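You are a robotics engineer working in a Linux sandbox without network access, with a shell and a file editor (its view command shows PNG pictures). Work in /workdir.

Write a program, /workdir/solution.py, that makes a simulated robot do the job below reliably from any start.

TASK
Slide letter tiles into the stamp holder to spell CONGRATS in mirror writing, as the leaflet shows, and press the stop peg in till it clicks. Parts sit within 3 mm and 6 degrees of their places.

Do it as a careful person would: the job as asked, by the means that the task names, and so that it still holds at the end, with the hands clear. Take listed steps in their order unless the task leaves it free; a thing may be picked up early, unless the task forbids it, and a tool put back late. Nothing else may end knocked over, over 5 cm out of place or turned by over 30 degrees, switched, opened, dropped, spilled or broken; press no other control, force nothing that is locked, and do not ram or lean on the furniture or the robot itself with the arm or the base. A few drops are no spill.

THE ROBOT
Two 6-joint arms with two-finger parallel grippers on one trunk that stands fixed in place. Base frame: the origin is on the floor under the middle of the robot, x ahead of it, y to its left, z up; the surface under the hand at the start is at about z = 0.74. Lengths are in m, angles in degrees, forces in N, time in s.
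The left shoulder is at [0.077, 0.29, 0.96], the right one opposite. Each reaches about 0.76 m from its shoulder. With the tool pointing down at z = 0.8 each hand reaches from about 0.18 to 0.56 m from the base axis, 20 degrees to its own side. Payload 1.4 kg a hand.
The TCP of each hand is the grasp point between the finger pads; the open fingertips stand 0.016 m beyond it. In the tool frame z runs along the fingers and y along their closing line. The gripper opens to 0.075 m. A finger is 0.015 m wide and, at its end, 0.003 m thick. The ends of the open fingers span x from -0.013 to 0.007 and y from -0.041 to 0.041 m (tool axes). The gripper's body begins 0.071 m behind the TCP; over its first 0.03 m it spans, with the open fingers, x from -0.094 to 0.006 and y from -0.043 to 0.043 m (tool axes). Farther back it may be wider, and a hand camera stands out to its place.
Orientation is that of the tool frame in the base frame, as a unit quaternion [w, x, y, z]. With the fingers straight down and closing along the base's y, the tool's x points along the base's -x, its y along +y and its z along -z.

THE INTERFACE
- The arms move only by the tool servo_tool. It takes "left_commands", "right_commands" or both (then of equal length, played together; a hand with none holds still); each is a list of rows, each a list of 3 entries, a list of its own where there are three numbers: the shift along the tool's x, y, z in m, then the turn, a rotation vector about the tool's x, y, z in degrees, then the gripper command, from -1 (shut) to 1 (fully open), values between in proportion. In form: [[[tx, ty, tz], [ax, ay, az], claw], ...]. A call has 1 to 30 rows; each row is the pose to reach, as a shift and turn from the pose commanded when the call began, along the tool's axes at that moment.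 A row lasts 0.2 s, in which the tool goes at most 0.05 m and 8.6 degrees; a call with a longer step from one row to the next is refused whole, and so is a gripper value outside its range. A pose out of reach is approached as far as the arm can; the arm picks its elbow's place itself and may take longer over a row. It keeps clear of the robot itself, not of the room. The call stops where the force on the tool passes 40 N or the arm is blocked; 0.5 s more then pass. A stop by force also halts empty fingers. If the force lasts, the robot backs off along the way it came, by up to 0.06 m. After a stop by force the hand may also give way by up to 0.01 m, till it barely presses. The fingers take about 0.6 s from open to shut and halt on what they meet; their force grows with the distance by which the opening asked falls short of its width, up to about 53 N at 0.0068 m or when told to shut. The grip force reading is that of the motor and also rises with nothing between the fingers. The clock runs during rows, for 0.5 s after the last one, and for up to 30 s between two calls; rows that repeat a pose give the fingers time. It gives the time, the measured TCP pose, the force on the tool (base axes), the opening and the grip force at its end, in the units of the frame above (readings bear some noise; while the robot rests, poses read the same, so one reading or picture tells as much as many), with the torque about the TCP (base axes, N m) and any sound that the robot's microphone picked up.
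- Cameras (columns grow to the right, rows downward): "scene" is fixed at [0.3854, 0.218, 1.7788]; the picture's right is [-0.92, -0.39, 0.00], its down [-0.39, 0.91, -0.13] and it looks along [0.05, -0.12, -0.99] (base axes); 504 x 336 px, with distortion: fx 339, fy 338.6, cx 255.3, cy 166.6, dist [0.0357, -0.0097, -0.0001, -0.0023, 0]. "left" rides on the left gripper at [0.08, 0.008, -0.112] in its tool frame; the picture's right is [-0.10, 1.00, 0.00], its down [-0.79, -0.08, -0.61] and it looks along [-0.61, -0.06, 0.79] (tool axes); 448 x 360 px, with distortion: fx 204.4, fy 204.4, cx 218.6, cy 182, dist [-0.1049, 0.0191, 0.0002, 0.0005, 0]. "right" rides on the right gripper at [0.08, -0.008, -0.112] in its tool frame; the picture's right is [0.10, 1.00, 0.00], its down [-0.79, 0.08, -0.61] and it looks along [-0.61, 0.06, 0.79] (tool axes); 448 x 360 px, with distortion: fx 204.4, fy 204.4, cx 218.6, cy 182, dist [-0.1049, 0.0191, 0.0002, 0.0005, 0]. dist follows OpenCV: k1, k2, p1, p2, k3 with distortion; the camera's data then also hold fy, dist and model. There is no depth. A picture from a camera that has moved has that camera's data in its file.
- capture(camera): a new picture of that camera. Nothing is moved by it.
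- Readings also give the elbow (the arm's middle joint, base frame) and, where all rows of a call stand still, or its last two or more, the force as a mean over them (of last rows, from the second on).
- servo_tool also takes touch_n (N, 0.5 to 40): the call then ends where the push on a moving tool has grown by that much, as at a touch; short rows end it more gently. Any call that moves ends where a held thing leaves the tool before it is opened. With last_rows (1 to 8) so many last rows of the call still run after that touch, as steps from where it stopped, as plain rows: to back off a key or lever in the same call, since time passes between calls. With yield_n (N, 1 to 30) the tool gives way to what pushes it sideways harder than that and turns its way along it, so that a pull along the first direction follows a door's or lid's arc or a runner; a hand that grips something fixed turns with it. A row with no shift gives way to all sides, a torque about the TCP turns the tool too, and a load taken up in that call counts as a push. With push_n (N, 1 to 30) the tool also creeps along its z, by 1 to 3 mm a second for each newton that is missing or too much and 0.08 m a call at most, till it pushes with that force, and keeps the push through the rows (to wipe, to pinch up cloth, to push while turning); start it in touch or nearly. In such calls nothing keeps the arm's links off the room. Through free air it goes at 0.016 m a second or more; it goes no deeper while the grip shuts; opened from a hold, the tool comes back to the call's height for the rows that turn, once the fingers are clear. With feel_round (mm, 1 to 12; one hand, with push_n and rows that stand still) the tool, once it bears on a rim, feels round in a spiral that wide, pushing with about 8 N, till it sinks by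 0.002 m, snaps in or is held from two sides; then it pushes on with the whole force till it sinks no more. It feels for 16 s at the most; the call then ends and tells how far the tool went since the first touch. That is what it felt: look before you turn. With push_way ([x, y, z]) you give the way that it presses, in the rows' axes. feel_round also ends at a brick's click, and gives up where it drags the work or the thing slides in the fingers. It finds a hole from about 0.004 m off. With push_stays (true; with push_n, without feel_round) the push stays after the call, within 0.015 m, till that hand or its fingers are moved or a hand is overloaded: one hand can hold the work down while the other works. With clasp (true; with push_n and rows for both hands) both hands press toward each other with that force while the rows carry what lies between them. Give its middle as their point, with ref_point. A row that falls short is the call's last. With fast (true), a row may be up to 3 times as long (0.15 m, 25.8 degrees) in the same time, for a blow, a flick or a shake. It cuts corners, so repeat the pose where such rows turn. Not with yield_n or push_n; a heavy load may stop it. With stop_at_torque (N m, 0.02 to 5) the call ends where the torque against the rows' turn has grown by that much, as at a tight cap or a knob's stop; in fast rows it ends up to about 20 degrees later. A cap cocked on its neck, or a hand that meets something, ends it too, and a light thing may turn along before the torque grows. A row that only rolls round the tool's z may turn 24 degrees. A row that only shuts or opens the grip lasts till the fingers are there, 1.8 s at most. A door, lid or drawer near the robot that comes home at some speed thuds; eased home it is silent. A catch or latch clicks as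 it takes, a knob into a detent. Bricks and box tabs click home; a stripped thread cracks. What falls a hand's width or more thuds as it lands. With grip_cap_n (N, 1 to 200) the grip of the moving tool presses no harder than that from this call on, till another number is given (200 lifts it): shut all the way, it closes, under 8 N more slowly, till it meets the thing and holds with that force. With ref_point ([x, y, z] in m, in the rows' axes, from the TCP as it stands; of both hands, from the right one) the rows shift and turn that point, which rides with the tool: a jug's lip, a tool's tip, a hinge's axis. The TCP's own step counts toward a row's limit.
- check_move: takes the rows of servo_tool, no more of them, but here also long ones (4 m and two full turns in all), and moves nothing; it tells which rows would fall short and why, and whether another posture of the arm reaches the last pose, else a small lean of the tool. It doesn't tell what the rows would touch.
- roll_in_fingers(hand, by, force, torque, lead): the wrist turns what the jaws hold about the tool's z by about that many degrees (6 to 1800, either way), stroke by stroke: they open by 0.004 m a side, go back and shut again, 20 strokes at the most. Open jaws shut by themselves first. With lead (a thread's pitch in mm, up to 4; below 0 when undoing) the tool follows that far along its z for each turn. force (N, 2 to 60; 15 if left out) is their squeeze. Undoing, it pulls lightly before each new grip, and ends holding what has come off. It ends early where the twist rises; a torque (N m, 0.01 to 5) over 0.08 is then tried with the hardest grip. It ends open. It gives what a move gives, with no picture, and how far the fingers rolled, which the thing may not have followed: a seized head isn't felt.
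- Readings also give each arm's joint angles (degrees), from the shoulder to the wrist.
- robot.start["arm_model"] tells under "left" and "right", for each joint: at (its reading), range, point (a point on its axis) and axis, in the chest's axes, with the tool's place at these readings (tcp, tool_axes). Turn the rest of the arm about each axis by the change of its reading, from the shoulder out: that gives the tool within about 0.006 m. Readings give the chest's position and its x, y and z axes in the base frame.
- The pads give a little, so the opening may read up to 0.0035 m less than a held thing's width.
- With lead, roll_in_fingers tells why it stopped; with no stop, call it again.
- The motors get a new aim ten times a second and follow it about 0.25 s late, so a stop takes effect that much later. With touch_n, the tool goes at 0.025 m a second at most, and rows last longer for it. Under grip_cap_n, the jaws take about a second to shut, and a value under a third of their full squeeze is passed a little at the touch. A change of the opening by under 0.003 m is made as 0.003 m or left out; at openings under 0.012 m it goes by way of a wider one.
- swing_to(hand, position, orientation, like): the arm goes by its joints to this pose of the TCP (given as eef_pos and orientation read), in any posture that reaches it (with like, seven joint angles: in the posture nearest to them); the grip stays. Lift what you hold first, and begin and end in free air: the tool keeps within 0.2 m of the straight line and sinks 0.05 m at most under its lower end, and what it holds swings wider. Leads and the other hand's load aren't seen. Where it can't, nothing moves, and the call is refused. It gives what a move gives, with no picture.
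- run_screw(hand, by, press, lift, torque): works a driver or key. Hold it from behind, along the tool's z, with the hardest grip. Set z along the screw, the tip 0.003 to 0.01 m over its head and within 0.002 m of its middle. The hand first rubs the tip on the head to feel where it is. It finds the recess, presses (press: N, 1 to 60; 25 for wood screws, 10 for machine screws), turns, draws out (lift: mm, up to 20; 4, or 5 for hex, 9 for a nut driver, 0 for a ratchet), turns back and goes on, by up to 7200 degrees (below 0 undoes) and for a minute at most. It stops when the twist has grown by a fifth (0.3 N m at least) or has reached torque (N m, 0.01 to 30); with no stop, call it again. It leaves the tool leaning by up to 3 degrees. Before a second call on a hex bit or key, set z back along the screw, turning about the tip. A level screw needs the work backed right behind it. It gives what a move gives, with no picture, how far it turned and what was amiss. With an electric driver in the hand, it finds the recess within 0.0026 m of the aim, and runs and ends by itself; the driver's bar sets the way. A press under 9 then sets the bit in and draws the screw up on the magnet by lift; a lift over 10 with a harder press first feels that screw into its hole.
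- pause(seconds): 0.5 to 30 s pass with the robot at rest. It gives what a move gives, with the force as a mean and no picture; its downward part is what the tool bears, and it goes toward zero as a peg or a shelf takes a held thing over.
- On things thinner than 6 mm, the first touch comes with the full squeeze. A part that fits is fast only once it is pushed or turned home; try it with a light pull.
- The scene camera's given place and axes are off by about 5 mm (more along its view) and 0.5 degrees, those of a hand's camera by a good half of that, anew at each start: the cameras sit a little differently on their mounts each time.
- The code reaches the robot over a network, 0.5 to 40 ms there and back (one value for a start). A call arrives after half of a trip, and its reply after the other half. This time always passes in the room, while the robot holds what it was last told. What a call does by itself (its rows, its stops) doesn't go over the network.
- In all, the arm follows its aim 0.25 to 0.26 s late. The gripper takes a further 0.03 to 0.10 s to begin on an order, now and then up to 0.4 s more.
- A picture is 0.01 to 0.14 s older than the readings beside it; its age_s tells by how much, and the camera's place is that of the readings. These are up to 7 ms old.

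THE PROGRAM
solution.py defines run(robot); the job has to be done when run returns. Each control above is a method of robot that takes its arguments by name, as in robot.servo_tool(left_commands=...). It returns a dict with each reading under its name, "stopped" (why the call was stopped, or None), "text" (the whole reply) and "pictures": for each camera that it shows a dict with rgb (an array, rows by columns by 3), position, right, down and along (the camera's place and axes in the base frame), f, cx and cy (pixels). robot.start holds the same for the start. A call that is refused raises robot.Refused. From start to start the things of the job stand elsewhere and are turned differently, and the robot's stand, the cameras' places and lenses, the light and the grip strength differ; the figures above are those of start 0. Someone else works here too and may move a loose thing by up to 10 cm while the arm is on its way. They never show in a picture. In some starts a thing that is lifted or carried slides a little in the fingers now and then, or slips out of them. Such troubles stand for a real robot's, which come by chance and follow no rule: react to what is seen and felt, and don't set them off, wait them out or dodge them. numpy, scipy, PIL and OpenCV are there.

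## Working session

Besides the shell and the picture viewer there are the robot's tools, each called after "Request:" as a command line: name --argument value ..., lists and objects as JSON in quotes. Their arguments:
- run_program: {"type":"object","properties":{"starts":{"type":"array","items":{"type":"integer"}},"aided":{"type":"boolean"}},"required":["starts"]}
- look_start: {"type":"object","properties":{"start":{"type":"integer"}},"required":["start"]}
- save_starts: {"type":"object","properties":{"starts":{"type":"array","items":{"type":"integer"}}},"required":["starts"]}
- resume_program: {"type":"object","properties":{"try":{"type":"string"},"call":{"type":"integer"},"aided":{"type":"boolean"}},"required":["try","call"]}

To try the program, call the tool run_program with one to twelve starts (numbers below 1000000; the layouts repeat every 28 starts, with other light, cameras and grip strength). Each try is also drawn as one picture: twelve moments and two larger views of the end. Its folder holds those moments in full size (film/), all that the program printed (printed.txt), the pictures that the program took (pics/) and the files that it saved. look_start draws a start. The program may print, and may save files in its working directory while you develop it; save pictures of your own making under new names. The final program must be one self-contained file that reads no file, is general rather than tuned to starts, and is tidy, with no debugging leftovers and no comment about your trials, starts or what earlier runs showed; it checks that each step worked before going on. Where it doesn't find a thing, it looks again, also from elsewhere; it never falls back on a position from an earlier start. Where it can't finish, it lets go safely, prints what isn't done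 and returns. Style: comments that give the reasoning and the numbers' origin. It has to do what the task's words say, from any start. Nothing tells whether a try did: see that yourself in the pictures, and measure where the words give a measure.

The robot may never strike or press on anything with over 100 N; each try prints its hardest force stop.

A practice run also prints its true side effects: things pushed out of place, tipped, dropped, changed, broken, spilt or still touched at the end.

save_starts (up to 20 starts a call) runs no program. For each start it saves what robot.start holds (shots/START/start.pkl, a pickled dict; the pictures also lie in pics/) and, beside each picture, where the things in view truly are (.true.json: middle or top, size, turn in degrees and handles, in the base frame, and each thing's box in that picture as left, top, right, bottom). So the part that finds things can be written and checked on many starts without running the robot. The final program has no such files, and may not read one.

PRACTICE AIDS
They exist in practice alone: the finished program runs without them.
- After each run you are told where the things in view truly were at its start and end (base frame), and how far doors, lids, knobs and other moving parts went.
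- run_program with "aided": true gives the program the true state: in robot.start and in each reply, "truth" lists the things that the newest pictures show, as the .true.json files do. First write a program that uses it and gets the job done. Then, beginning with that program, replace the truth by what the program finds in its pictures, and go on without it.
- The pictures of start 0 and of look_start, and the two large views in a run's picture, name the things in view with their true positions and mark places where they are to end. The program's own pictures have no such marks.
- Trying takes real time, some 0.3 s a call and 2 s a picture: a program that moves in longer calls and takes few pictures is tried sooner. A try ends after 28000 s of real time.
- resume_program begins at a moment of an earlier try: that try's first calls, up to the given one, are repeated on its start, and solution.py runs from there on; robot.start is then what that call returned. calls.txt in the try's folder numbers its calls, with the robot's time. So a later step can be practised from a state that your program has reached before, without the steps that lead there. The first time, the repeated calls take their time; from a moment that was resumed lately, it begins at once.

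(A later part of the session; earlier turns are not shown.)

```bash
cd /workdir/dev/parts; cat e_plan.py f_arm.py
```

```text
# ------------------------------------------------------------------------- planning

NARROW, WIDE = 38, 54  # openings: 8 or 16 mm to spare on either side of a tile or the knob
SET_X = 104  # a tile is set down as near the bay's wide mouth as it stands safely
RUN_UP = 9  # the fingers come down this far behind a tile that they are to push
MIDDLE = np.array([400, 0, 0])  # both arms reach this easily
# The plate that the arms stand on, their feet, and the points of a hand that the robot
# keeps clear of these; fitted to what check_move allows.
TRUNK = Solid(box(-200, 163, -600, 600, 50, 120),
              *(prism(arc(60, y, 60, 60), 100, 300) for y in (-300, 300)))
GUARD = np.vstack([ribs(FULL_WIDTH, 4), box(-93, 6, -63, 63, -70, -50),
                   box(-68, -20, -24, 24, -200, -100), box(72, 98, -10, 10, -132, -108)])
WRIST, WRIST_BULK = np.array([-TCP, -TCP - LINKS[4]]), 75  # its two motors, in tool axes


def trunk_gap(hand, q):
    """How far the robot itself takes a hand to be from its body; it goes by the readings."""
    return TRUNK.distance(apply(forward(hand, q), GUARD)).min(-1)


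def raised(pose, height):
    return frame(np.multiply.outer(height, Z)) @ pose


def fingertips(yaw, tilt, lean, height):
    """Tool poses with the shut fingertips over the origin, their lowest corner at this height."""
    poses = hanging((0, 0, 0), yaw, tilt, lean) @ frame((-1, 0, -TIP))
    return raised(poses, height - apply(poses, np.vstack(gripper(0)[:2]))[..., 2].min(-1))


def grips(name):
    """Tool poses, in a thing's frame, that hold it; and a cost, least when nearly upright.

    The fingertips stay 8.5 mm above its underside, which is 4 mm clear of the bay's walls.
    """
    yaws = range(0, 360, {"peg": 15, "holder": 180}.get(name, 90))
    yaw, tilt, x = combinations(yaws, range(-30, 51, 5), range(-80, 41, 20) if name == "holder" else [0])
    poses = hanging(np.outer(x, X), yaw, tilt) @ frame((0, 0, 6 - TIP))
    lowest = apply(poses, finger(0))[..., 2].min(-1)
    return raised(poses, 8.5 + PIN * (name == "peg") - lowest), ((tilt - 5) / 35) ** 2 + np.abs(x) / 100


def pushers():
    """Poses of the shut fingers against a tile's rear face, in its frame; and a cost.

    Side by side they push it squarely. Their tips ride just above the holder's lips.
    """
    yaw, tilt, lean = combinations(range(0, 360, 15), range(-30, 46, 15), range(-30, 31, 15))
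    poses = fingertips(yaw, tilt, lean, 8)
    x, y, z = np.moveaxis(apply(poses, ribs(0, 77)), -1, 0)
    x[z > TILE_TOP] = np.inf
    front = x < x.min(1, keepdims=True) + 1
    poses[:, 0, 3] += HALF - x.min(1)
    poses[:, 1, 3] -= (y * front).sum(1) / front.sum(1)
    return poses, 2 * np.sin(np.radians(yaw)) ** 2 + ((tilt - 5) / 45) ** 2 + (lean / 30) ** 2


PUSHERS = pushers()


class Trouble(Exception):
    """A step cannot be done, or did not go as planned."""


class Planner:
    """Chooses poses of a hand, by reach and by clearance from what the world holds."""

    def __init__(self, world):
        self.world, self.vacated, self.block, self.wall = world, [], None, None
        self.random, self.doubt = np.random.default_rng(0), 0

    def resting(self):
        """The poses of the things that no hand holds."""
        world = self.world
        return {name: world.pose(name) for name in world.places if world.carrier(name) not in SIDE}

    def obstacles(self, skip):
        things = self.resting()
        if self.world.carrier("peg") == "room":
            self.block = frame((*things["peg"][:2, 3], 0))
        solids = [(SOLIDS[name], pose) for name, pose in things.items() if name not in skip]
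        return solids + [(BLOCK, self.block)] * (self.block is not None)

    def room_at(self, spots, skip):
        """How far spots on the table are from all things."""
        return np.min([solid.distance(apply(inv(pose), spots * (1, 1, 0) + 2 * Z))
                       for solid, pose in self.obstacles(skip)], 0)

    def ground(self):
        """Points of the table where things of the job stand or stood."""
        points = [apply(pose, SOLIDS[name].corners if name == "holder" else np.zeros((1, 3)))
                  for name, pose in self.resting().items()]
        return np.vstack(self.vacated + points)[:, :2]

    def beyond(self, points, robot=True):
        """How far points lie outside the area that these, and the robot's front, span."""
        front = [(60, 300), (60, -300), (400, 130), (400, -130)] * robot
        fence = ConvexHull([*self.ground(), *front]).equations
        return (points[..., :2] @ fence[:, :2].T + fence[:, 2]).max(-1)

    def clearance(self, tools, width, held=None, skip=()):
        """The least gap between the hand, with what it holds, and anything else."""
        parts = [*gripper(width), CAMERA]
        if held:
            parts.append(apply(self.world.local(held), SOLIDS[held].corners))
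        hand = Solid(*parts)
        points = apply(tools, hand.corners)
        # Outside that area stand the walls and the leaflet, which leans back by 20 degrees.
        gap = np.minimum(points[..., 2], 40 + 0.36 * points[..., 2] - self.beyond(points)).min(-1)
        out, wall = self.wall
        bulk = np.hstack([points @ out, apply(tools, WRIST) @ out + WRIST_BULK]).max(-1)
        gap = np.minimum(gap, wall - bulk)
        for solid, pose in self.obstacles(skip):
            local = inv(pose) @ tools
            near = norm(local[:, :2, 3]) < 300
            if near.any():
                gaps = hand.distance(apply(inv(local[near]), solid.corners)), solid.distance(apply(local[near], hand.corners))
                gap[near] = np.minimum(gap[near], np.hstack(gaps).min(-1))
        return gap

    def strain(self, hand, tools, spare=2):
        """How near to its limits the arm is at each pose; inf out of reach."""
        q = self.world.joints(hand, tools)
        short = norm(self.world.tool(hand, q)[..., :3, 3] - tools[..., :3, 3])
        least = np.minimum(slack(q), trunk_gap(hand, q) - 4)
        return np.where((least > spare) & (short < 1), 3 * np.exp(-np.abs(least) / 12), np.inf)

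    def cost(self, hand, tools, width, skip, spare=2):
        """The same with the nearness of obstacles added; inf without that many mm to spare."""
        cost = self.strain(hand, tools, spare)
        reached = np.isfinite(cost)
        if reached.any():
            gap = self.clearance(tools[reached], width, skip=skip)
            cost[reached] += np.where(gap > spare, 3 * np.exp(-np.abs(gap) / 4), np.inf)
        return cost

    def choose(self, costs):
        """The hand and index of the least cost, or None. After failures, chance has a say."""
        costs = {hand: cost + self.doubt * self.random.random(cost.shape) for hand, cost in costs.items()}
        hand = min(costs, key=lambda hand: costs[hand].min())
        return (hand, costs[hand].argmin()) if np.isfinite(costs[hand].min()) else None

    def line(self, hand, q, tool, step):
        """Joint angles that take the TCP straight to a pose; the joints share the turn evenly."""
        world = self.world
        start, end = world.tool(hand, q)[:3, 3], world.joints(hand, tool)
        n = int(max(norm(tool[:3, 3] - start) / step, np.abs(end - q).max() / 6)) + 1
        poses = world.tool(hand, np.linspace(q, end, n + 1)[1:])
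        poses[:, :3, 3] = np.linspace(start, tool[:3, 3], n + 1)[1:]
        return np.clip(world.joints(hand, poses), LOW, HIGH)

    def route(self, hand, q, tool, width):
        """The lowest way up, across and down to a pose that keeps 14 mm clear, or else the best."""
        start, held, routes = self.world.tool(hand, q), self.world.held(hand), []
        for height, inwards in itertools.product((0, 70, 95, 130, 180), (0, 0.5)):
            up, over = (raised(pose, max(0, height - pose[2, 3])) for pose in (start, tool))
            half = self.world.tool(hand, (self.world.joints(hand, up) + self.world.joints(hand, over)) / 2)
            half[:3, 3] = (up + over)[:3, 3] / 2
            half[:2, 3] += inwards * (MIDDLE - half[:3, 3])[:2]
            legs = [q[None]]
            for pose in (up, half, over, tool):
                legs.append(self.line(hand, legs[-1][-1], pose, 20))
            across = np.vstack([legs[1][-1], *legs[2:4]])
            gap = self.clearance(self.world.tool(hand, across), width, held)
            gap = min(gap.min(), trunk_gap(hand, across).min())
            routes.append((gap - height / 100 - inwards, np.vstack(legs[1:])))
            if gap > 14:
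                break
        return max(routes, key=lambda route: route[0])[1]

    def seats(self, name):
        """Where a thing goes into the holder, in the holder's frame, each way round that will do."""
        if name == "peg":
            return frame((HOLE, 0, FLOOR - PIN), np.outer(range(0, 360, 30), Z))
        return frame((SET_X, 0, FLOOR), np.outer((0, 180) if name in REVERSIBLE else (0,), Z))

    def seating(self, hand, name, holds, spare=2):
        """The cost of seating a thing, each way round (rows), with each of these grips."""
        tools = self.world.pose("holder") @ self.seats(name)[:, None] @ holds
        return self.cost(hand, tools, NARROW, [name], spare)

    def grip(self, name):
        """The hand and grip to take a thing with, best one that can seat it too; or None."""
        holds, own = grips(name)
        detour = np.inf if name == "peg" else 6  # the peg cannot be stood down on the way
        choice = self.choose({hand: own + self.cost(hand, self.world.pose(name) @ holds, NARROW, [name])
                              + np.minimum(self.seating(hand, name, holds).min(0), detour) for hand in SIDE})
        return choice and (choice[0], holds[choice[1]])

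    def stopover(self, hand, name):
        """Where to stand a held tile down so that the next grip can seat it."""
        holds, own = grips(name)
        x, y, yaw = self.random.uniform((200, -350, 0), (620, 350, 360), (6000, 3)).T
        poses = frame(np.transpose([x, y, 0 * x]), np.outer(yaw, Z))
        poses = poses[(self.room_at(poses[:, :3, 3], [name]) > 36) & (self.beyond(poses[:, :3, 3], False) < 0)][:250]
        cost = self.cost(hand, poses @ inv(self.world.local(name)), NARROW, [name])
        later = {other: own + self.seating(other, name, holds).min(0) for other in SIDE}
        rough = cost + np.min([(later[other] + self.strain(other, poses[:, None] @ holds)).min(1) for other in SIDE], 0)
        best = np.argsort(rough)[:20]
        cost = cost[best] + np.min([(later[other] + self.cost(other, poses[best, None] @ holds, NARROW, [name])).min(1)
                                    for other in SIDE], 0)
        if np.isinf(cost).all():
            raise Trouble(f"no place was found to take {name} from anew")
        return poses[best[cost.argmin()]]

    def drag(self, name):
        """The hand, its pose on a tile's top, and a free way to drag it towards the middle."""
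        place = self.world.pose(name)[:3, 3]
        angle, length = combinations(range(-75, 76, 15), (25, 45, 70, 95))
        ways = turn(Z, angle)[:, :3, :3] @ unit(MIDDLE - place) * length[:, None]
        room = self.room_at(place + np.linspace(ways / 4, ways, 7), [name])
        free = (room.min(0) > 23) & (self.beyond(place + ways, False) < 5)
        way = ways[np.argmin(norm(place + ways - MIDDLE) + 3 * np.maximum(36 - room[-1], 0) + 1000 * ~free)]
        yaw, tilt, lean = combinations(range(0, 360, 15), range(-30, 61, 10), range(-50, 51, 10))
        # Pressed a little behind its middle, it slides and does not tip.
        tools = frame(place - 4 * unit(way)) @ fingertips(yaw, tilt, lean, LETTER_Z)
        choice = self.choose({hand: (tilt**2 + lean**2) / 50**2
                              + np.max([self.cost(hand, frame(t * way) @ tools, 0, [name]) for t in (0, 0.5, 1)], 0)
                              for hand in SIDE})
        if not choice or not free.any():
            raise Trouble(f"{name} is out of reach")
        return choice[0], tools[choice[1]], way

    def pushing(self, hand, holder, start, name):
        """The cost of each pusher, for sliding a tile from this x to its place."""
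        poses, own = PUSHERS
        ends = [holder @ frame((x, 0, FLOOR)) @ poses for x in (start + RUN_UP, PLACES[name] - 4)]
        return own + np.max([self.cost(hand, end, 0, [name, "holder"]) for end in ends], 0)

    def push(self, name):
        """The hand and pusher that slide a tile from where it is to its place."""
        holder, start = self.world.pose("holder"), self.world.local(name)[0, 3]
        choice = self.choose({hand: self.pushing(hand, holder, start, name) for hand in SIDE})
        if not choice:
            raise Trouble(f"no hand can push {name} home")
        return choice[0], PUSHERS[0][choice[1]]

    def hardship(self, holder):
        """The cost of the hardest part of loading the holder, if it stood at this pose."""
        costs = [min(self.pushing(hand, holder, SET_X, WORD[0]).min() for hand in SIDE)]
        for name in (WORD[-1], "peg"):
            holds, own = grips(name)
            tools = holder @ self.seats(name)[0] @ holds
            costs.append(min((own + self.cost(hand, tools, NARROW, ["holder"])).min() for hand in SIDE))
        self.costs = costs
        return max(costs)

    def draw(self, home):
        """The hand, grip and goal for drawing an awkward holder to a handier place; or None.

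        It stays within 42 mm of its home, as nothing may end over 50 mm out of place.
        """
        now, best = self.world.pose("holder"), None
        least = min(self.hardship(now), 100) - 1
        holds, own = grips("holder")
        others = [apply(pose, solid.corners) for solid, pose in self.obstacles(["holder", *self.world.loaded()])]
        for angle in range(0, 360, 15) if least > 2 else ():
            goal = frame(42 * turn(Z, angle)[:3, 0]) @ home
            on_the_way = frame(np.linspace(0, (goal - now)[:3, 3], 5)[1:]) @ now
            if (HOLDER.distance(apply(inv(on_the_way), np.vstack(others))).min() < 6
                    or self.beyond(apply(goal, HOLDER.corners), False).max() > 20):
                continue
            hardship = self.hardship(goal)
            if hardship < least:
                choice = self.choose({hand: own + np.max([self.cost(hand, pose @ holds, FULL_WIDTH, ["holder"])
                                                          for pose in (now, goal)], 0) for hand in SIDE})
                if choice:
                    least, best = hardship, (choice[0], holds[choice[1]], goal)
        return best

    def sight(self, picture, tools, spots):
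        """The chance that a tile at each spot would be read from each of these tool poses."""
        lens = self.world.lens(picture.hand)
        cameras, local = tools @ lens, apply(inv(tools), spots)
        chance = np.clip((picture.detail(cameras[:, None], spots) - 0.25) / 0.25, 0, 0.9)
        chance *= picture.shows(apply(inv(lens), local), 25)
        chance[chance > 0] *= picture.gripper.entry(lens[:3, 3], local[chance > 0], 10) > 1
        return chance

    def view(self, picture, spots, weights):
        """The safe pose, of many drawn by chance, that shows most of these spots; and its worth."""
        hand = picture.hand
        x, y, z, yaw, tilt, lean = self.random.uniform((200, -400, 70, -110, -25, -25), (700, 400, 160, 110, 35, 25), (2000, 6)).T
        yaw += np.degrees(np.arctan2(y - shoulder(hand)[1], x))
        tools = hanging(np.transpose([x, y, z]), yaw, tilt, lean)
        tools = tools[(self.strain(hand, tools) < 1.5) & (self.beyond(tools[:, :3, 3]) < 20)]
        worth = np.concatenate([self.sight(picture, some, spots) @ weights for some in np.array_split(tools, 20)])
        best = np.argsort(-worth)[:100]
        worth = np.where(self.clearance(tools[best], WIDE) > 15, worth[best], -1)
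        return worth.max(), hand, tools[best[worth.argmax()]]


# --------------------------------------------------------------------------- motion

STIFFNESS = np.array([1.4, 1.4, 1.4, 0.5, 0.175, 0.175])  # N m per degree of command


class Arm:
    """Drives one arm by its joints, making up for their friction."""

    def __init__(self, robot, hand):
        self.robot, self.hand = robot, hand
        self.note(robot.start)
        self.aim, self.opening, self.parked = self.q, FULL_WIDTH, False

    def note(self, reply):
        self.reply, self.q = reply, read_joints(self.hand, reply)
        self.width = 1000 * reply[self.hand + "_grip_width"]

    def swing(self, q):
        """Go to these joint angles. Unlike rows, this does not build on the last command."""
        tool, s = forward(self.hand, q), -SIDE[self.hand]
        with contextlib.suppress(self.robot.Refused):  # then the arm stays as it is
            self.note(self.robot.swing_to(
                hand=self.hand, position=((tool[:3, 3] + TABLE) / 1000).tolist(),
                orientation=np.roll(Rotation.from_matrix(tool[:3, :3]).as_quat(), 1).tolist(),
                like=np.array([s * q[0], q[1], 0, q[2], q[3], s * q[4] + 90, s * q[5]]).tolist()))
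            self.aim = q

    def send(self, aims):
        """Command these joint angles, a row each, or more where a step is too long for one."""
        rows = [self.aim]
        for aim in np.clip(aims, LOW - 3, HIGH + 3):
            step = twist(inv(forward(self.hand, rows[-1])) @ forward(self.hand, aim))
            count = int(max(norm(step[:3]) / 40, norm(step[3:]) / 7.5)) + 1
            rows.extend(np.linspace(rows[-1], aim, count + 1)[1:])
        claw, self.heard = 2 * self.opening / FULL_WIDTH - 1, ""
        for first in range(1, len(rows), 30):
            some = np.array(rows[first:first + 30])
            steps = twist(inv(forward(self.hand, self.aim)) @ forward(self.hand, some))
            commands = [[(step[:3] / 1000).tolist(), step[3:].tolist(), claw] for step in steps]
            self.note(self.robot.servo_tool(**{self.hand + "_commands": commands}))
            self.aim, self.parked = some[-1], False
            self.heard += str(self.reply.get("heard", ""))
            if self.reply["stopped"]:
                self.aim = self.q
                raise Trouble(self.reply["stopped"])
            if "out of reach" in self.reply["text"]:
                self.swing(self.q)  # the command is known again; pictures will show the rest
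                break

    def lead(self, q, way):
        """How far ahead a joint's command must be as it moves this way (-1 to 1).

        The shoulder's friction grows with its load; it and the elbow also sag a little.
        """
        lag = np.array([0.36, 0.41, 0.95, 0.8, 0.75, 0.82]) + 0.11 * load(q) * (0, 1, 0, 0, 0, 0)
        return way * lag - (0, 0.25, 0.15, 0, 0, 0)

    def follow(self, path):
        """Move through these joint angles and come to rest."""
        way = np.clip(np.diff(path, axis=0, prepend=self.q[None]) / 0.03, -1, 1)
        aims = path + self.lead(path, way)
        self.send(np.vstack([aims, aims[-1]]))

    def grip(self, opening):
        self.opening = opening
        self.send([self.aim] * 2)
```

```bash
cd /workdir/dev/parts; cat g_job.py
```

```text
# -------------------------------------------------------------------------- the job

# Views for the left hand (x, y, z, yaw, tilt, lean); the right one's mirror them. They keep
# high and near the robot, and turn the wrist every way, which brings out the arm's errors.
SURVEY = [(270, 190, 160, 0, -5, 0), (330, 170, 130, 70, 5, -15), (400, 130, 125, -5, 18, 0),
          (400, 60, 115, 60, 0, -22), (410, -10, 115, -115, 0, 22), (310, 80, 110, -30, -20, 0),
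          (290, -30, 150, -75, 5, 5), (400, -50, 150, -30, 15, -15)]
SUBSETS = [list(some) for n in range(1, 5) for some in itertools.combinations(range(6), n)]
LEAST_STEP = np.array([0.15, 0.45, 0.45, 0.45, 0.45, 0.45])  # of a joint that breaks loose


class Job:
    def __init__(self, robot):
        self.robot, self.world = robot, World(robot.start)
        self.plan = Planner(self.world)
        self.arms = {hand: Arm(robot, hand) for hand in SIDE}
        self.pictures, self.done = [], set()
        self.lost, self.taken_from, self.holder_lost = {}, {}, False

    # ---- moving

    def tool(self, arm):
        return self.world.tool(arm.hand, arm.q, arm.aim)

    def glide(self, arm, tool, step=10):
        arm.follow(self.plan.line(arm.hand, arm.q, tool, step))

    def rise(self, arm, height=28):
        self.glide(arm, raised(self.tool(arm), height))

    def travel(self, arm, tool):
        arm.follow(self.plan.route(arm.hand, arm.q, tool, max(arm.width, arm.opening)))

    def fold(self, arm, q):
        """Go straight by the joints; only for ways high above the table."""
        arm.follow(np.linspace(arm.q, q, int(np.abs(q - arm.q).max() / 5) + 3)[1:])

    def park(self, arm):
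        """Fold an arm up over its own foot, out of the other's way."""
        if not arm.parked:
            q = np.array([10.0 * SIDE[arm.hand], -15, 85, 80, 0, 0])
            if self.plan.wall:
                self.travel(arm, self.world.tool(arm.hand, q))
            else:
                self.fold(arm, q)
            arm.swing(q)
            arm.parked = True

    def use(self, hand):
        self.park(self.arms["left" if hand == "right" else "right"])
        return self.arms[hand]

    def settle(self, arm, goal, point, tolerance):
        """Nudge a frame that rides on the tool to the goal; tells whether it was there already.

        The joints stick and slip, so only those few are moved that help the most.
        """
        extra = np.zeros(6)
        for nudges in range(8):
            miss = twist(inv(self.tool(arm) @ point) @ goal) / tolerance
            if np.abs(miss).max() < 1:
                break
            moves = jacobian(arm.hand, arm.q, point) / np.reshape(tolerance, (6, 1))
            steps = np.zeros((len(SUBSETS), 6))
            for step, some in zip(steps, SUBSETS):
                best = np.linalg.lstsq(moves[:, some], miss, rcond=None)[0]
                step[some] = np.sign(best) * np.maximum(np.abs(best), LEAST_STEP[some])
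            scatter = (steps != 0) @ (LEAST_STEP / 3 * norm(moves.T)) ** 2
            step = steps[np.argmin(norm(miss - steps @ moves.T) ** 2 + scatter)]
            before, way = arm.q, np.sign(step)
            arm.send([np.where(way, arm.q + step + arm.lead(arm.q, way) + way * extra, arm.aim)] * 2)
            extra = np.where(np.abs(arm.q - before) < 0.08, extra + 0.2 * np.abs(way), 0)
        return nudges == 0

    def press(self, arm, point, force):
        """Bear on something with a force (N, in the room's axes) at a frame on the tool.

        Each joint is commanded ahead by its share of the load, so nothing pushes sideways.
        """
        moves = (self.tool(arm) @ point)[:3, :3] @ jacobian(arm.hand, arm.q, point)[:3]
        ahead = np.degrees(force @ moves / 1000) / STIFFNESS
        aim = arm.q + ahead + arm.lead(arm.q, np.clip(ahead, -1, 1))
        arm.send([*np.linspace(arm.aim, aim, 4)[1:], aim])

    # ---- looking

    def snap(self, arm):
        data = self.robot.capture(camera=arm.hand)["pictures"][arm.hand]
        self.pictures.append(Picture(data, arm.hand, arm.q, arm.aim, arm.width))
        return self.world.update(self.pictures[-1])

    def confirm(self, arm, *names):
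        """Take a picture, and make sure that it shows these things where they should be."""
        shares = self.snap(arm)
        for name in names:
            if shares.get(name, 0) < SEEN:
                if name == "holder":
                    self.holder_lost = True
                elif self.world.carrier(name) != arm.hand:
                    self.lose(name, self.world.pose(name))
                raise Trouble(f"{name} is not where it should be")

    def lose(self, name, pose):
        self.plan.vacated.append(pose[:3, 3])
        self.lost[name] = len(self.pictures), pose[None, :2, 3]
        del self.world.places[name]

    def survey(self):
        """Look the table over with both hands, and find the holder and the wall."""
        world, first = self.world, len(self.pictures)
        if "holder" in world.places:
            world.shake("holder", 60, 20)
        for hand, s in SIDE.items():
            arm = self.use(hand)
            arm.opening = 0
            self.park(arm)
            for x, y, z, yaw, tilt, lean in SURVEY:
                self.fold(arm, backward(hand, hanging((x, s * y, z), s * yaw, tilt, s * lean), LOW[2]))
                self.snap(arm)
        pictures = self.pictures[first:]
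        self.holder_lost = world.find_holder(pictures) < SEEN
        for picture in pictures:
            world.update(picture)
        self.home, self.handy = world.pose("holder"), False
        self.plan.wall = world.find_wall(pictures, [*self.plan.ground(), (60, 380), (60, -380)])

    def search(self, name):
        """Look, view by view, at what has not been seen well since the thing went missing."""
        world, plan = self.world, self.plan
        since, around = self.lost.get(name, (0, plan.ground()))
        spots = combinations(range(135, 790, 30), range(-495, 500, 30), [10]).T
        weights = np.exp(-norm(spots[:, None, :2] - around).min(1) / 100)
        for _ in range(10):
            for p in self.pictures[since:]:
                weights *= 1 - plan.sight(p, world.tool(p.hand, p.q, p.aim)[None], spots)[0]
            since = len(self.pictures)
            last = {picture.hand: picture for picture in self.pictures}
            _, hand, tool = max((plan.view(p, spots, weights) for p in last.values()), key=lambda view: view[0])
            arm = self.use(hand)
            self.travel(arm, tool)
            self.snap(arm)
            if not world.carrier(name) and name != "peg":
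                world.find_in_slot(self.pictures[-1], name)
            if world.carrier(name):
                return self.confirm(arm, name)
        self.lost[name] = since, plan.ground()
        raise Trouble(f"{name} was not found")

    # ---- handling

    def clasp(self, arm, name, hold):
        """Bring the open hand round a thing and shut it; False if the thing has been moved."""
        world = self.world
        tool = world.pose(name) @ hold
        self.travel(arm, raised(tool, 30))
        self.confirm(arm, name)
        now = world.pose(name) @ hold
        if norm((now - tool)[:3, 3]) > 15 or np.isinf(self.plan.cost(arm.hand, now[None], NARROW, [name], 0)):
            return False
        foot = frame((*hold[:2, 3], 0))  # the part of it under the hand
        self.settle(arm, raised(world.pose(name), 30) @ foot, inv(hold) @ foot, (3, 3, 8, 3, 3, 4))
        self.glide(arm, world.pose(name) @ hold, 5)
        for _ in range(3):
            self.confirm(arm, name)
            if self.settle(arm, world.pose(name) @ foot, inv(hold) @ foot, (2, 2, 1.5, 2, 2, 3)):
                break
        arm.grip(0)
        return True

    def draw_holder(self):
        """If the holder stands too far off or too near the wall, draw it along by its flanks."""
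        world = self.world
        choice = self.plan.draw(self.home)
        if not choice:
            return
        hand, hold, goal = choice
        arm = self.use(hand)
        arm.opening = FULL_WIDTH
        if not self.clasp(arm, "holder", hold) or abs(arm.width - 2 * FLANK) > 6:
            raise Trouble("the fingers missed the holder")
        # It drags with some 14 N, so the command has to run far ahead of the soft arm.
        hold = inv(world.pose("holder")) @ self.tool(arm)
        for _ in range(15):
            pose = self.tool(arm) @ inv(hold)
            if norm((pose - goal)[:2, 3]) < 4:
                break
            arm.send([arm.aim + (world.joints(hand, goal @ hold) - arm.q) / 2] * 2)
        arm.send(np.linspace(arm.aim, arm.q, 4))
        arm.grip(FULL_WIDTH)
        world.put("holder", frame((*pose[:2, 3], 0), heading(pose) * Z), flat(4, 2))
        self.rise(arm, 35)
        self.confirm(arm, "holder")

    def take(self, name):
        """Pick a thing up; a tile that no grip can reach is dragged nearer instead."""
        world, plan = self.world, self.plan
        choice = plan.grip(name)
        if not choice:
            return self.drag(name)
        arm, hold = self.use(choice[0]), choice[1]
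        roomy = plan.clearance((world.pose(name) @ hold)[None], WIDE + 8, skip=[name])[0] > 3
        arm.opening = WIDE if roomy else NARROW
        if not self.clasp(arm, name, hold):
            return None
        pose = world.pose(name)
        if not 17 < arm.width < 26:
            self.lose(name, pose)
            raise Trouble(f"the fingers missed {name}")
        if name == "peg":  # being round, it counts as square to the jaws
            pose = pose @ turn(Z, heading(inv(pose) @ self.tool(arm) @ turn(Y, 180)))
        plan.vacated.append(pose[:3, 3])
        self.taken_from[name] = pose
        # The jaws centre it and square it up, about all but their closing line.
        local = inv(self.tool(arm)) @ pose
        local[1, 3] = 0
        local = local @ frame(rotation=np.degrees(np.cross(local[1, :3], np.round(local[1, :3]))))
        world.put(name, local, np.full(6, 0.5), arm.hand)
        world.shake(name, 1, 1)
        self.rise(arm)
        self.confirm(arm, name)

    def drag(self, name):
        world = self.world
        hand, tool, way = self.plan.drag(name)
        arm, hold = self.use(hand), inv(world.pose(name)) @ tool
        arm.opening = WIDE
        self.travel(arm, raised(tool, 35))
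        self.confirm(arm, name)
        if norm((world.pose(name) @ hold - tool)[:3, 3]) > 15:
            return
        arm.opening, tool = 0, world.pose(name) @ hold
        self.glide(arm, raised(tool, 8), 5)
        self.settle(arm, raised(world.pose(name), 8), inv(hold), (2, 2, 3, 3, 3, 3))
        self.glide(arm, raised(tool, -8), 4)
        self.glide(arm, frame(way) @ raised(tool, -8), 6)
        self.rise(arm, 40)
        self.lose(name, frame(way) @ world.pose(name))
        arm.grip(WIDE)
        self.snap(arm)

    def stand_down(self, arm, name, pose):
        """Put a held thing down at a pose in the room."""
        world = self.world
        self.travel(arm, raised(pose, 25) @ inv(world.local(name)))
        self.confirm(arm, name)
        if self.plan.room_at(pose[None, :3, 3], [name])[0] < 26:
            return  # the picture shows something in the way
        self.glide(arm, raised(pose, -3) @ inv(world.local(name)), 5)
        pose = world.pose(name, self.tool(arm))
        arm.grip(NARROW)
        world.put(name, frame((*pose[:2, 3], 0), heading(pose) * Z), flat(2, 2))
        self.rise(arm)
        self.confirm(arm, name)

    def seat(self, name):
        """Bring a held thing over its seat and put it in."""
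        world, arm = self.world, self.arms[self.world.carrier(name)]
        costs = self.plan.seating(arm.hand, name, inv(world.local(name))[None], 0)
        if np.isinf(costs).all():  # not with this grip
            return self.stand_down(arm, name, self.plan.stopover(arm.hand, name))
        seat = self.plan.seats(name)[costs.argmin()]

        def goal(z):
            return raised(world.pose("holder") @ seat, z)

        def tool(z):
            return goal(z) @ inv(world.local(name))

        # It is lined up 4 mm above the hole's rim, or the bay's walls.
        above, tolerance = ((PIN + 4, (0.8, 0.8, 2, 1.5, 1.5, 10)) if name == "peg"
                            else (8, (2, 0.7, 2, 1.5, 1.5, 1.5)))
        self.travel(arm, tool(above + 22))
        self.confirm(arm, "holder", name)
        for _ in range(3):
            self.glide(arm, tool(above), 6)
            for _ in range(4):
                self.confirm(arm, "holder", name)
                if self.settle(arm, goal(above), world.local(name), tolerance):
                    break
            self.glide(arm, tool(PIN - 5 if name == "peg" else -2), 3)
            x, y, z = self.felt(arm, name)
            if name == "peg" and np.hypot(x - HOLE, y) < 1.8:
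                return self.lock(arm, name)
            if name != "peg" and z < WALL_TOP - 1.5 and x < END - 2 and abs(y) < 3.5:
                return self.let_go(arm, name, frame((x - SET_X) * X) @ seat, (1.5, 0.7, 0, 0, 0, 2))
        raise Trouble(f"{name} did not go into its seat")

    def felt(self, arm, name):
        """Look at a held thing that has touched the holder; gives its place there."""
        self.world.shake(name, 0.5, 1)
        self.world.shake("holder", 0.3, 0.2)
        self.confirm(arm, "holder", name)
        return (inv(self.world.pose("holder")) @ self.world.pose(name, self.tool(arm)))[:3, 3]

    def let_go(self, arm, name, pose, spread):
        """Leave a thing at a pose in the holder."""
        arm.grip(NARROW)
        self.world.put(name, pose, spread, "holder")
        self.rise(arm)
        self.confirm(arm, name)

    def lock(self, arm, name):
        """Press the peg, which stands in its hole, ever harder till it clicks."""
        for force in range(6, 39, 3):
            self.press(arm, self.world.local(name), -force * Z)
            if arm.heard:
                break
        clicked = arm.heard
        self.press(arm, self.world.local(name), 0 * Z)
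        self.felt(arm, name)
        self.let_go(arm, name, frame((HOLE, 0, FLOOR - PIN)), (0.2, 0.2, 3, 0, 0, 0))
        if not clicked:
            raise Trouble("the peg did not click")
        self.done.add(name)

    def slide(self, name):
        """Push a tile along the slot, up against the stop or the tile before it."""
        world = self.world
        hand, pusher = self.plan.push(name)
        arm = self.use(hand)

        def goal(x, z=0):
            return world.pose("holder") @ frame((x, 0, FLOOR + z))

        arm.opening = WIDE
        self.travel(arm, goal(world.local(name)[0, 3] + RUN_UP, 30) @ pusher)
        self.confirm(arm, "holder", name)
        arm.grip(0)
        x = world.local(name)[0, 3] + RUN_UP
        self.glide(arm, goal(x, 16) @ pusher, 6)
        self.settle(arm, goal(x, 16), inv(pusher), (3, 2.5, 4, 4, 4, 5))
        self.glide(arm, goal(x) @ pusher, 6)
        # The soft arm turns 25 mm into about 10 N, too little to shift the holder if
        # the tile jams; 12 mm past its place press it home.
        before = np.inf
        while x < before - 3:
            self.glide(arm, goal(max(x - 25, PLACES[name] - 12)) @ pusher, 8)
            before, x = x, (inv(world.pose("holder")) @ self.tool(arm) @ inv(pusher))[0, 3]
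        self.glide(arm, goal(x + 6) @ pusher, 6)
        self.rise(arm, 35)
        arm.grip(WIDE)
        turned = 180 * round(heading(world.local(name)) / 180) * Z
        world.put(name, frame((max(x, PLACES[name]), 0, FLOOR), turned), (3, 0.5, 0, 0, 0, 1), "holder")
        world.shake("holder", 1, 0.5)
        self.confirm(arm, "holder", name)
        x = world.local(name)[0, 3]
        if x > LIP_END + HALF - 2:
            self.jammed = name
        if x > PLACES[name] + 2:
            raise Trouble(f"{name} stopped short of its place")
        # From now on its letter helps to place the holder.
        world.put(name, frame((PLACES[name], 0, FLOOR), turned), (0.5, 0.5, 0, 0, 0, 0.5), "holder")
        self.done.add(name)

    def recover(self):
        """Lift the working hand clear, and find out whether it still holds its thing."""
        for arm in self.arms.values():
            if arm.parked:
                continue
            name = self.world.held(arm.hand)
            if not name:
                arm.grip(max(arm.opening, NARROW * (arm.width > 5)))
            self.rise(arm, np.clip(85 - self.tool(arm)[2, 3], 0, 45))
            arm.swing(arm.q)
            if name and arm.width < 15:
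                self.lose(name, self.world.pose(name, self.tool(arm)))
            elif name:
                self.world.shake(name, 4, 10)
            self.snap(arm)
        if self.holder_lost:
            self.survey()

    def finish(self, name):
        """Do whatever a thing needs next, till it is in its place."""
        self.plan.doubt, self.jammed = 0, None
        for _ in range(25):
            carrier = self.world.carrier(name)
            step = {None: self.search, "room": self.take, "holder": self.slide}.get(carrier, self.seat)
            if carrier == "holder" and name in ("peg", self.jammed):
                step, self.jammed = self.take, None
            try:
                if not self.handy:
                    self.draw_holder()
                    self.handy = True
                step(name)
            except Trouble as trouble:
                print(trouble)
                self.plan.doubt += 0.5
                self.recover()
                if self.plan.doubt > 2.5:
                    return False
            if name in self.done:
                return True
        return False

    def run(self):
        self.survey()
        for name in [*WORD, "peg"]:
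            if not self.finish(name):
                print("not done:", name)
                break
        for arm in self.arms.values():
            self.park(arm)


def run(robot):
    Job(robot).run()
```

```bash
cd /workdir; grep -h "heard" runs/*/trace.txt | sed 's/.*\[/[/' | sort | uniq -c; grep -h "call" runs/*/trace.txt | grep -v "^==" | sed 's/^ *call [0-9]* //' | cut -c1-170 | sed 's/[0-9.]\+/N/g' | sort | uniq -c | sort -rn | head -20; cat dev/sm.sh; cat dev/t9.py; cat dev/t29.py; cat dev/lg.py
```

```text
      4 ['heard: snap']
      1 ['heard: thud']
     76 servo_tool ['head pan, tilt: [-N, N]']
     20 cpu N calls N
     13 servo_tool ['the left forearm leant on something, up to N N']
      8 swing_to ['head pan, tilt: [-N, N]']
      4 servo_tool ['heard: snap']
      4 servo_tool ["right hand out of reach, approached as far as the arm can: row N (row N: the arm would meet the robot's body; short by N m and N degrees)"]
      4 Traceback (most recent call last):
      3 servo_tool ["left hand out of reach, approached as far as the arm can: row N (row N: the arm would meet the robot's body; short by N m and N degrees)"]
      1 swing_to ['stops so far: N']
      1 servo_tool ['the left forearm leant on something, up to N N', 'stops so far: N', 'stopped in row N (left hand): the arm was blocked; the commanded pose is now the measur
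      1 servo_tool ['stops so far: N']
      1 servo_tool ['stops so far: N', 'stopped in row N (right hand): the arm was blocked; the commanded pose is now the measured one']
      1 servo_tool ['heard: thud']
      1 servo_tool ["right hand out of reach, approached as far as the arm can: row N (row N: the arm would meet the robot's body; short by N m and N degrees)", 'stops so fa
#!/bin/sh
# summary of runs: troubles with the snap before each
for r in /workdir/runs/$1*; do echo "#### ${r##*/} $(grep '^==' $r/trace.txt | sed "s/== //; s/ at call.*//; s/[][']//g" | awk '{k=substr($1,1,2); if($2!=p){printf " %s:",$2;p=$2}; if(k=="ta")k="t"; if($1=="seat")k="s"; if(k=="sl")k="p"; printf "%s,", k}')"; grep -v '^==' $r/trace.txt | awk '/^!!/{print substr(prev,1,150) " <<" substr($0,11,40)} /^  call|Error|^cpu|^end|Refused|wall/{if(!/^!!/)print substr($0,1,170)} /^ *[0-9]/{prev=$0; sub(/ F \[.*/,"",prev); gsub(/  +/," ",prev)}'; done
from data import *
import lay,json
from t3 import start_of
WALLS={1:617,4:754,7:609,8:661,10:665,13:657,16:765,18:715,20:829,22:669,9:666,12:623}
def true_world(s):
    W=World(start_of(f'start{s}')); T=truths(lay.truth(s).values())
    for n,p in T.items(): W.put(n,p,flat(1,1))
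    P=Planner(W); P.wall=(np.array([1,1,0])/2**.5,WALLS.get(s,2000)); return W,T,P
if __name__=='__main__':
  PU,PC=pushers()
  for s in map(int,sys.argv[1:]) if sys.argv[1:] else range(28):
    W,T,P=true_world(s); out=[]; t0=time.time()
    for i,n in enumerate([*WORD,'peg']):
        if n not in T: continue
        G,c=grips(n); pick={h:P.cost(h,T[n]@G,NARROW,[n])+c for h in SIDE}; seat={h:P.seating(h,n,G).min(0) for h in SIDE}
        d=min((pick[h]+seat[h]).min() for h in SIDE); pk=min(pick[h].min() for h in SIDE); st=min((seat[h]+c).min() for h in SIDE)
        o=n+(' %.0f'%d if np.isfinite(d) else ' via' if np.isfinite(pk) else ' FAR')+('' if np.isfinite(st) else ' NOSEAT')
        if n!='peg':
            P.vacated.append(T[n][:3,3]); W.put(n,frame((PLACES[n],0,FLOOR)),flat(1,1),'holder')
            if i in (0,7):
                pc=min((PC+np.max([P.cost(h,T['holder']@frame((x,0,FLOOR))@PU,0,[n,'holder']) for x in (SET_X+RUN_UP,PLACES[n])],0)).min() for h in SIDE); o+=' push %.1f'%pc
        out.append(o)
    print(s,' | '.join(out))
from t9 import *
np.set_printoptions(precision=1)
for s,n in ((8,'G'),(18,'G'),(6,'S'),(11,'S'),(15,'O'),(16,'S'),(20,'S'),(21,'R'),(21,'C')):
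    W,T,P=true_world(s); print(s,n,twist(T[n])[[0,1,5]])
    try:
        h,t,way=P.drag(n); q=W.joints(h,t); print('   drag',h,q,way,'gap',trunk_gap(h,q),P.cost(h,t[None],0,[n]))
    except Trouble as e: print('  ',e)
    if s in (8,18):
        yaw,tilt=combinations(range(0,360,90),range(-50,61,5))
        poses=hanging((0,0,0),yaw,tilt)@frame((0,0,6-TIP)); poses=raised(poses,8.5-apply(poses,finger(0))[...,2].min(-1))
        for h in SIDE:
            t=T[n]@poses; q=W.joints(h,t); ok=(slack(q)>0)&(norm(W.tool(h,q)[:,:3,3]-t[:,:3,3])<1)
            g=trunk_gap(h,q); c=P.clearance(t,NARROW,skip=[n])
            for i in np.flatnonzero(ok&(g>-8)): print('     ',h,yaw[i],tilt[i],q[i],'trunk %.0f clear %.0f'%(g[i],c[i]))
        yaw,tilt,lean=combinations(range(0,360,15),range(-50,61,10),range(-50,51,10)); t=frame(T[n][:3,3])@fingertips(yaw,tilt,lean,LETTER_Z)
        for h in SIDE:
            q=W.joints(h,t); ok=(slack(q)>3)&(norm(W.tool(h,q)[:,:3,3]-t[:,:3,3])<1); g=np.minimum(trunk_gap(h,q),trunk_gap(h,W.joints(h,raised(t,35)))); c=P.clearance(t,0,skip=[n])
            for i in np.argsort(-np.where(ok&(c>3),g,-99))[:4]: print('   tip',h,yaw[i],tilt[i],lean[i],q[i],'trunk %.0f clear %.0f'%(g[i],c[i]))
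from data import *
np.set_printoptions(precision=1)
def getlog(run): return pickle.load(open(glob.glob(f'/workdir/runs/{run}/log.pkl')[0],'rb'))['log']
def world_of(e):
    W=World.__new__(World); W.__dict__.update(e['before']); W.cov=W.cov.astype(float); return W
def pic_of(e): return Picture(e['data'],e['hand'],e['q'],e['aim'],e['width'])
```

```bash
cd /workdir; grep -c "leant" runs/*/trace.txt | grep -v ":0"; grep "blocked" runs/*/trace.txt | cut -c1-260; ls runs | tail -20; cat runs/019_start9/calls.txt | tail -30
```

```text
runs/017_start22/trace.txt:14
runs/015_start12/trace.txt:  call 42 servo_tool ["right hand out of reach, approached as far as the arm can: row 5 (row 5: the arm would meet the robot's body; short by 0.01 m and 1.0 degrees)", 'stops so far: 1', "stopped in row 5 (right hand): the arm was bl
runs/015_start12/trace.txt:!! trouble the right arm was stopped: stopped in row 5 (right hand): the arm was blocked (hand on the robot's body); the commanded pose is now the measured one
runs/015_start12/trace.txt:<run_path>.Trouble: the right arm was stopped: stopped in row 5 (right hand): the arm was blocked (hand on the robot's body); the commanded pose is now the measured one
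runs/015_start2/trace.txt:  call 79 servo_tool ['stops so far: 1', 'stopped in row 5 (right hand): the arm was blocked; the commanded pose is now the measured one']
runs/015_start2/trace.txt:!! trouble the right arm was stopped: stopped in row 5 (right hand): the arm was blocked; the commanded pose is now the measured one
runs/015_start2/trace.txt:<run_path>.Trouble: the right arm was stopped: stopped in row 5 (right hand): the arm was blocked; the commanded pose is now the measured one
runs/017_start22/trace.txt:  call 177 servo_tool ['the left forearm leant on something, up to 28 N', 'stops so far: 1', 'stopped in row 5 (left hand): the arm was blocked; the commanded pose is now the measured one']
runs/017_start22/trace.txt:!! trouble stopped in row 5 (left hand): the arm was blocked; the commanded pose is now the measured one
015_start2
015_start9
016_start12
017_start12
017_start16
017_start22
017_start9
018_start1
018_start12
018_start16
018_start2
018_start22
018_start9
019_start1
019_start12
019_start18
019_start22
019_start7
019_start9
020_start18
399 580.2 s servo_tool
400 581.5 s servo_tool
401 581.5 s capture
402 585.8 s servo_tool
403 585.8 s capture
404 587.8 s servo_tool
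405 587.8 s capture
406 589.2 s servo_tool
407 590.5 s servo_tool
408 590.5 s capture
409 594.0 s servo_tool
410 594.0 s capture
411 595.7 s servo_tool
412 595.7 s capture
413 596.8 s servo_tool
414 597.7 s servo_tool
415 597.7 s capture
416 599.1 s servo_tool
417 599.1 s capture
418 600.6 s servo_tool
419 601.9 s servo_tool
420 603.2 s servo_tool
421 604.5 s servo_tool
422 605.8 s servo_tool
423 605.8 s capture
424 607.1 s servo_tool
425 608.4 s servo_tool
426 608.4 s capture
427 614.1 s servo_tool
428 614.8 s swing_to
```

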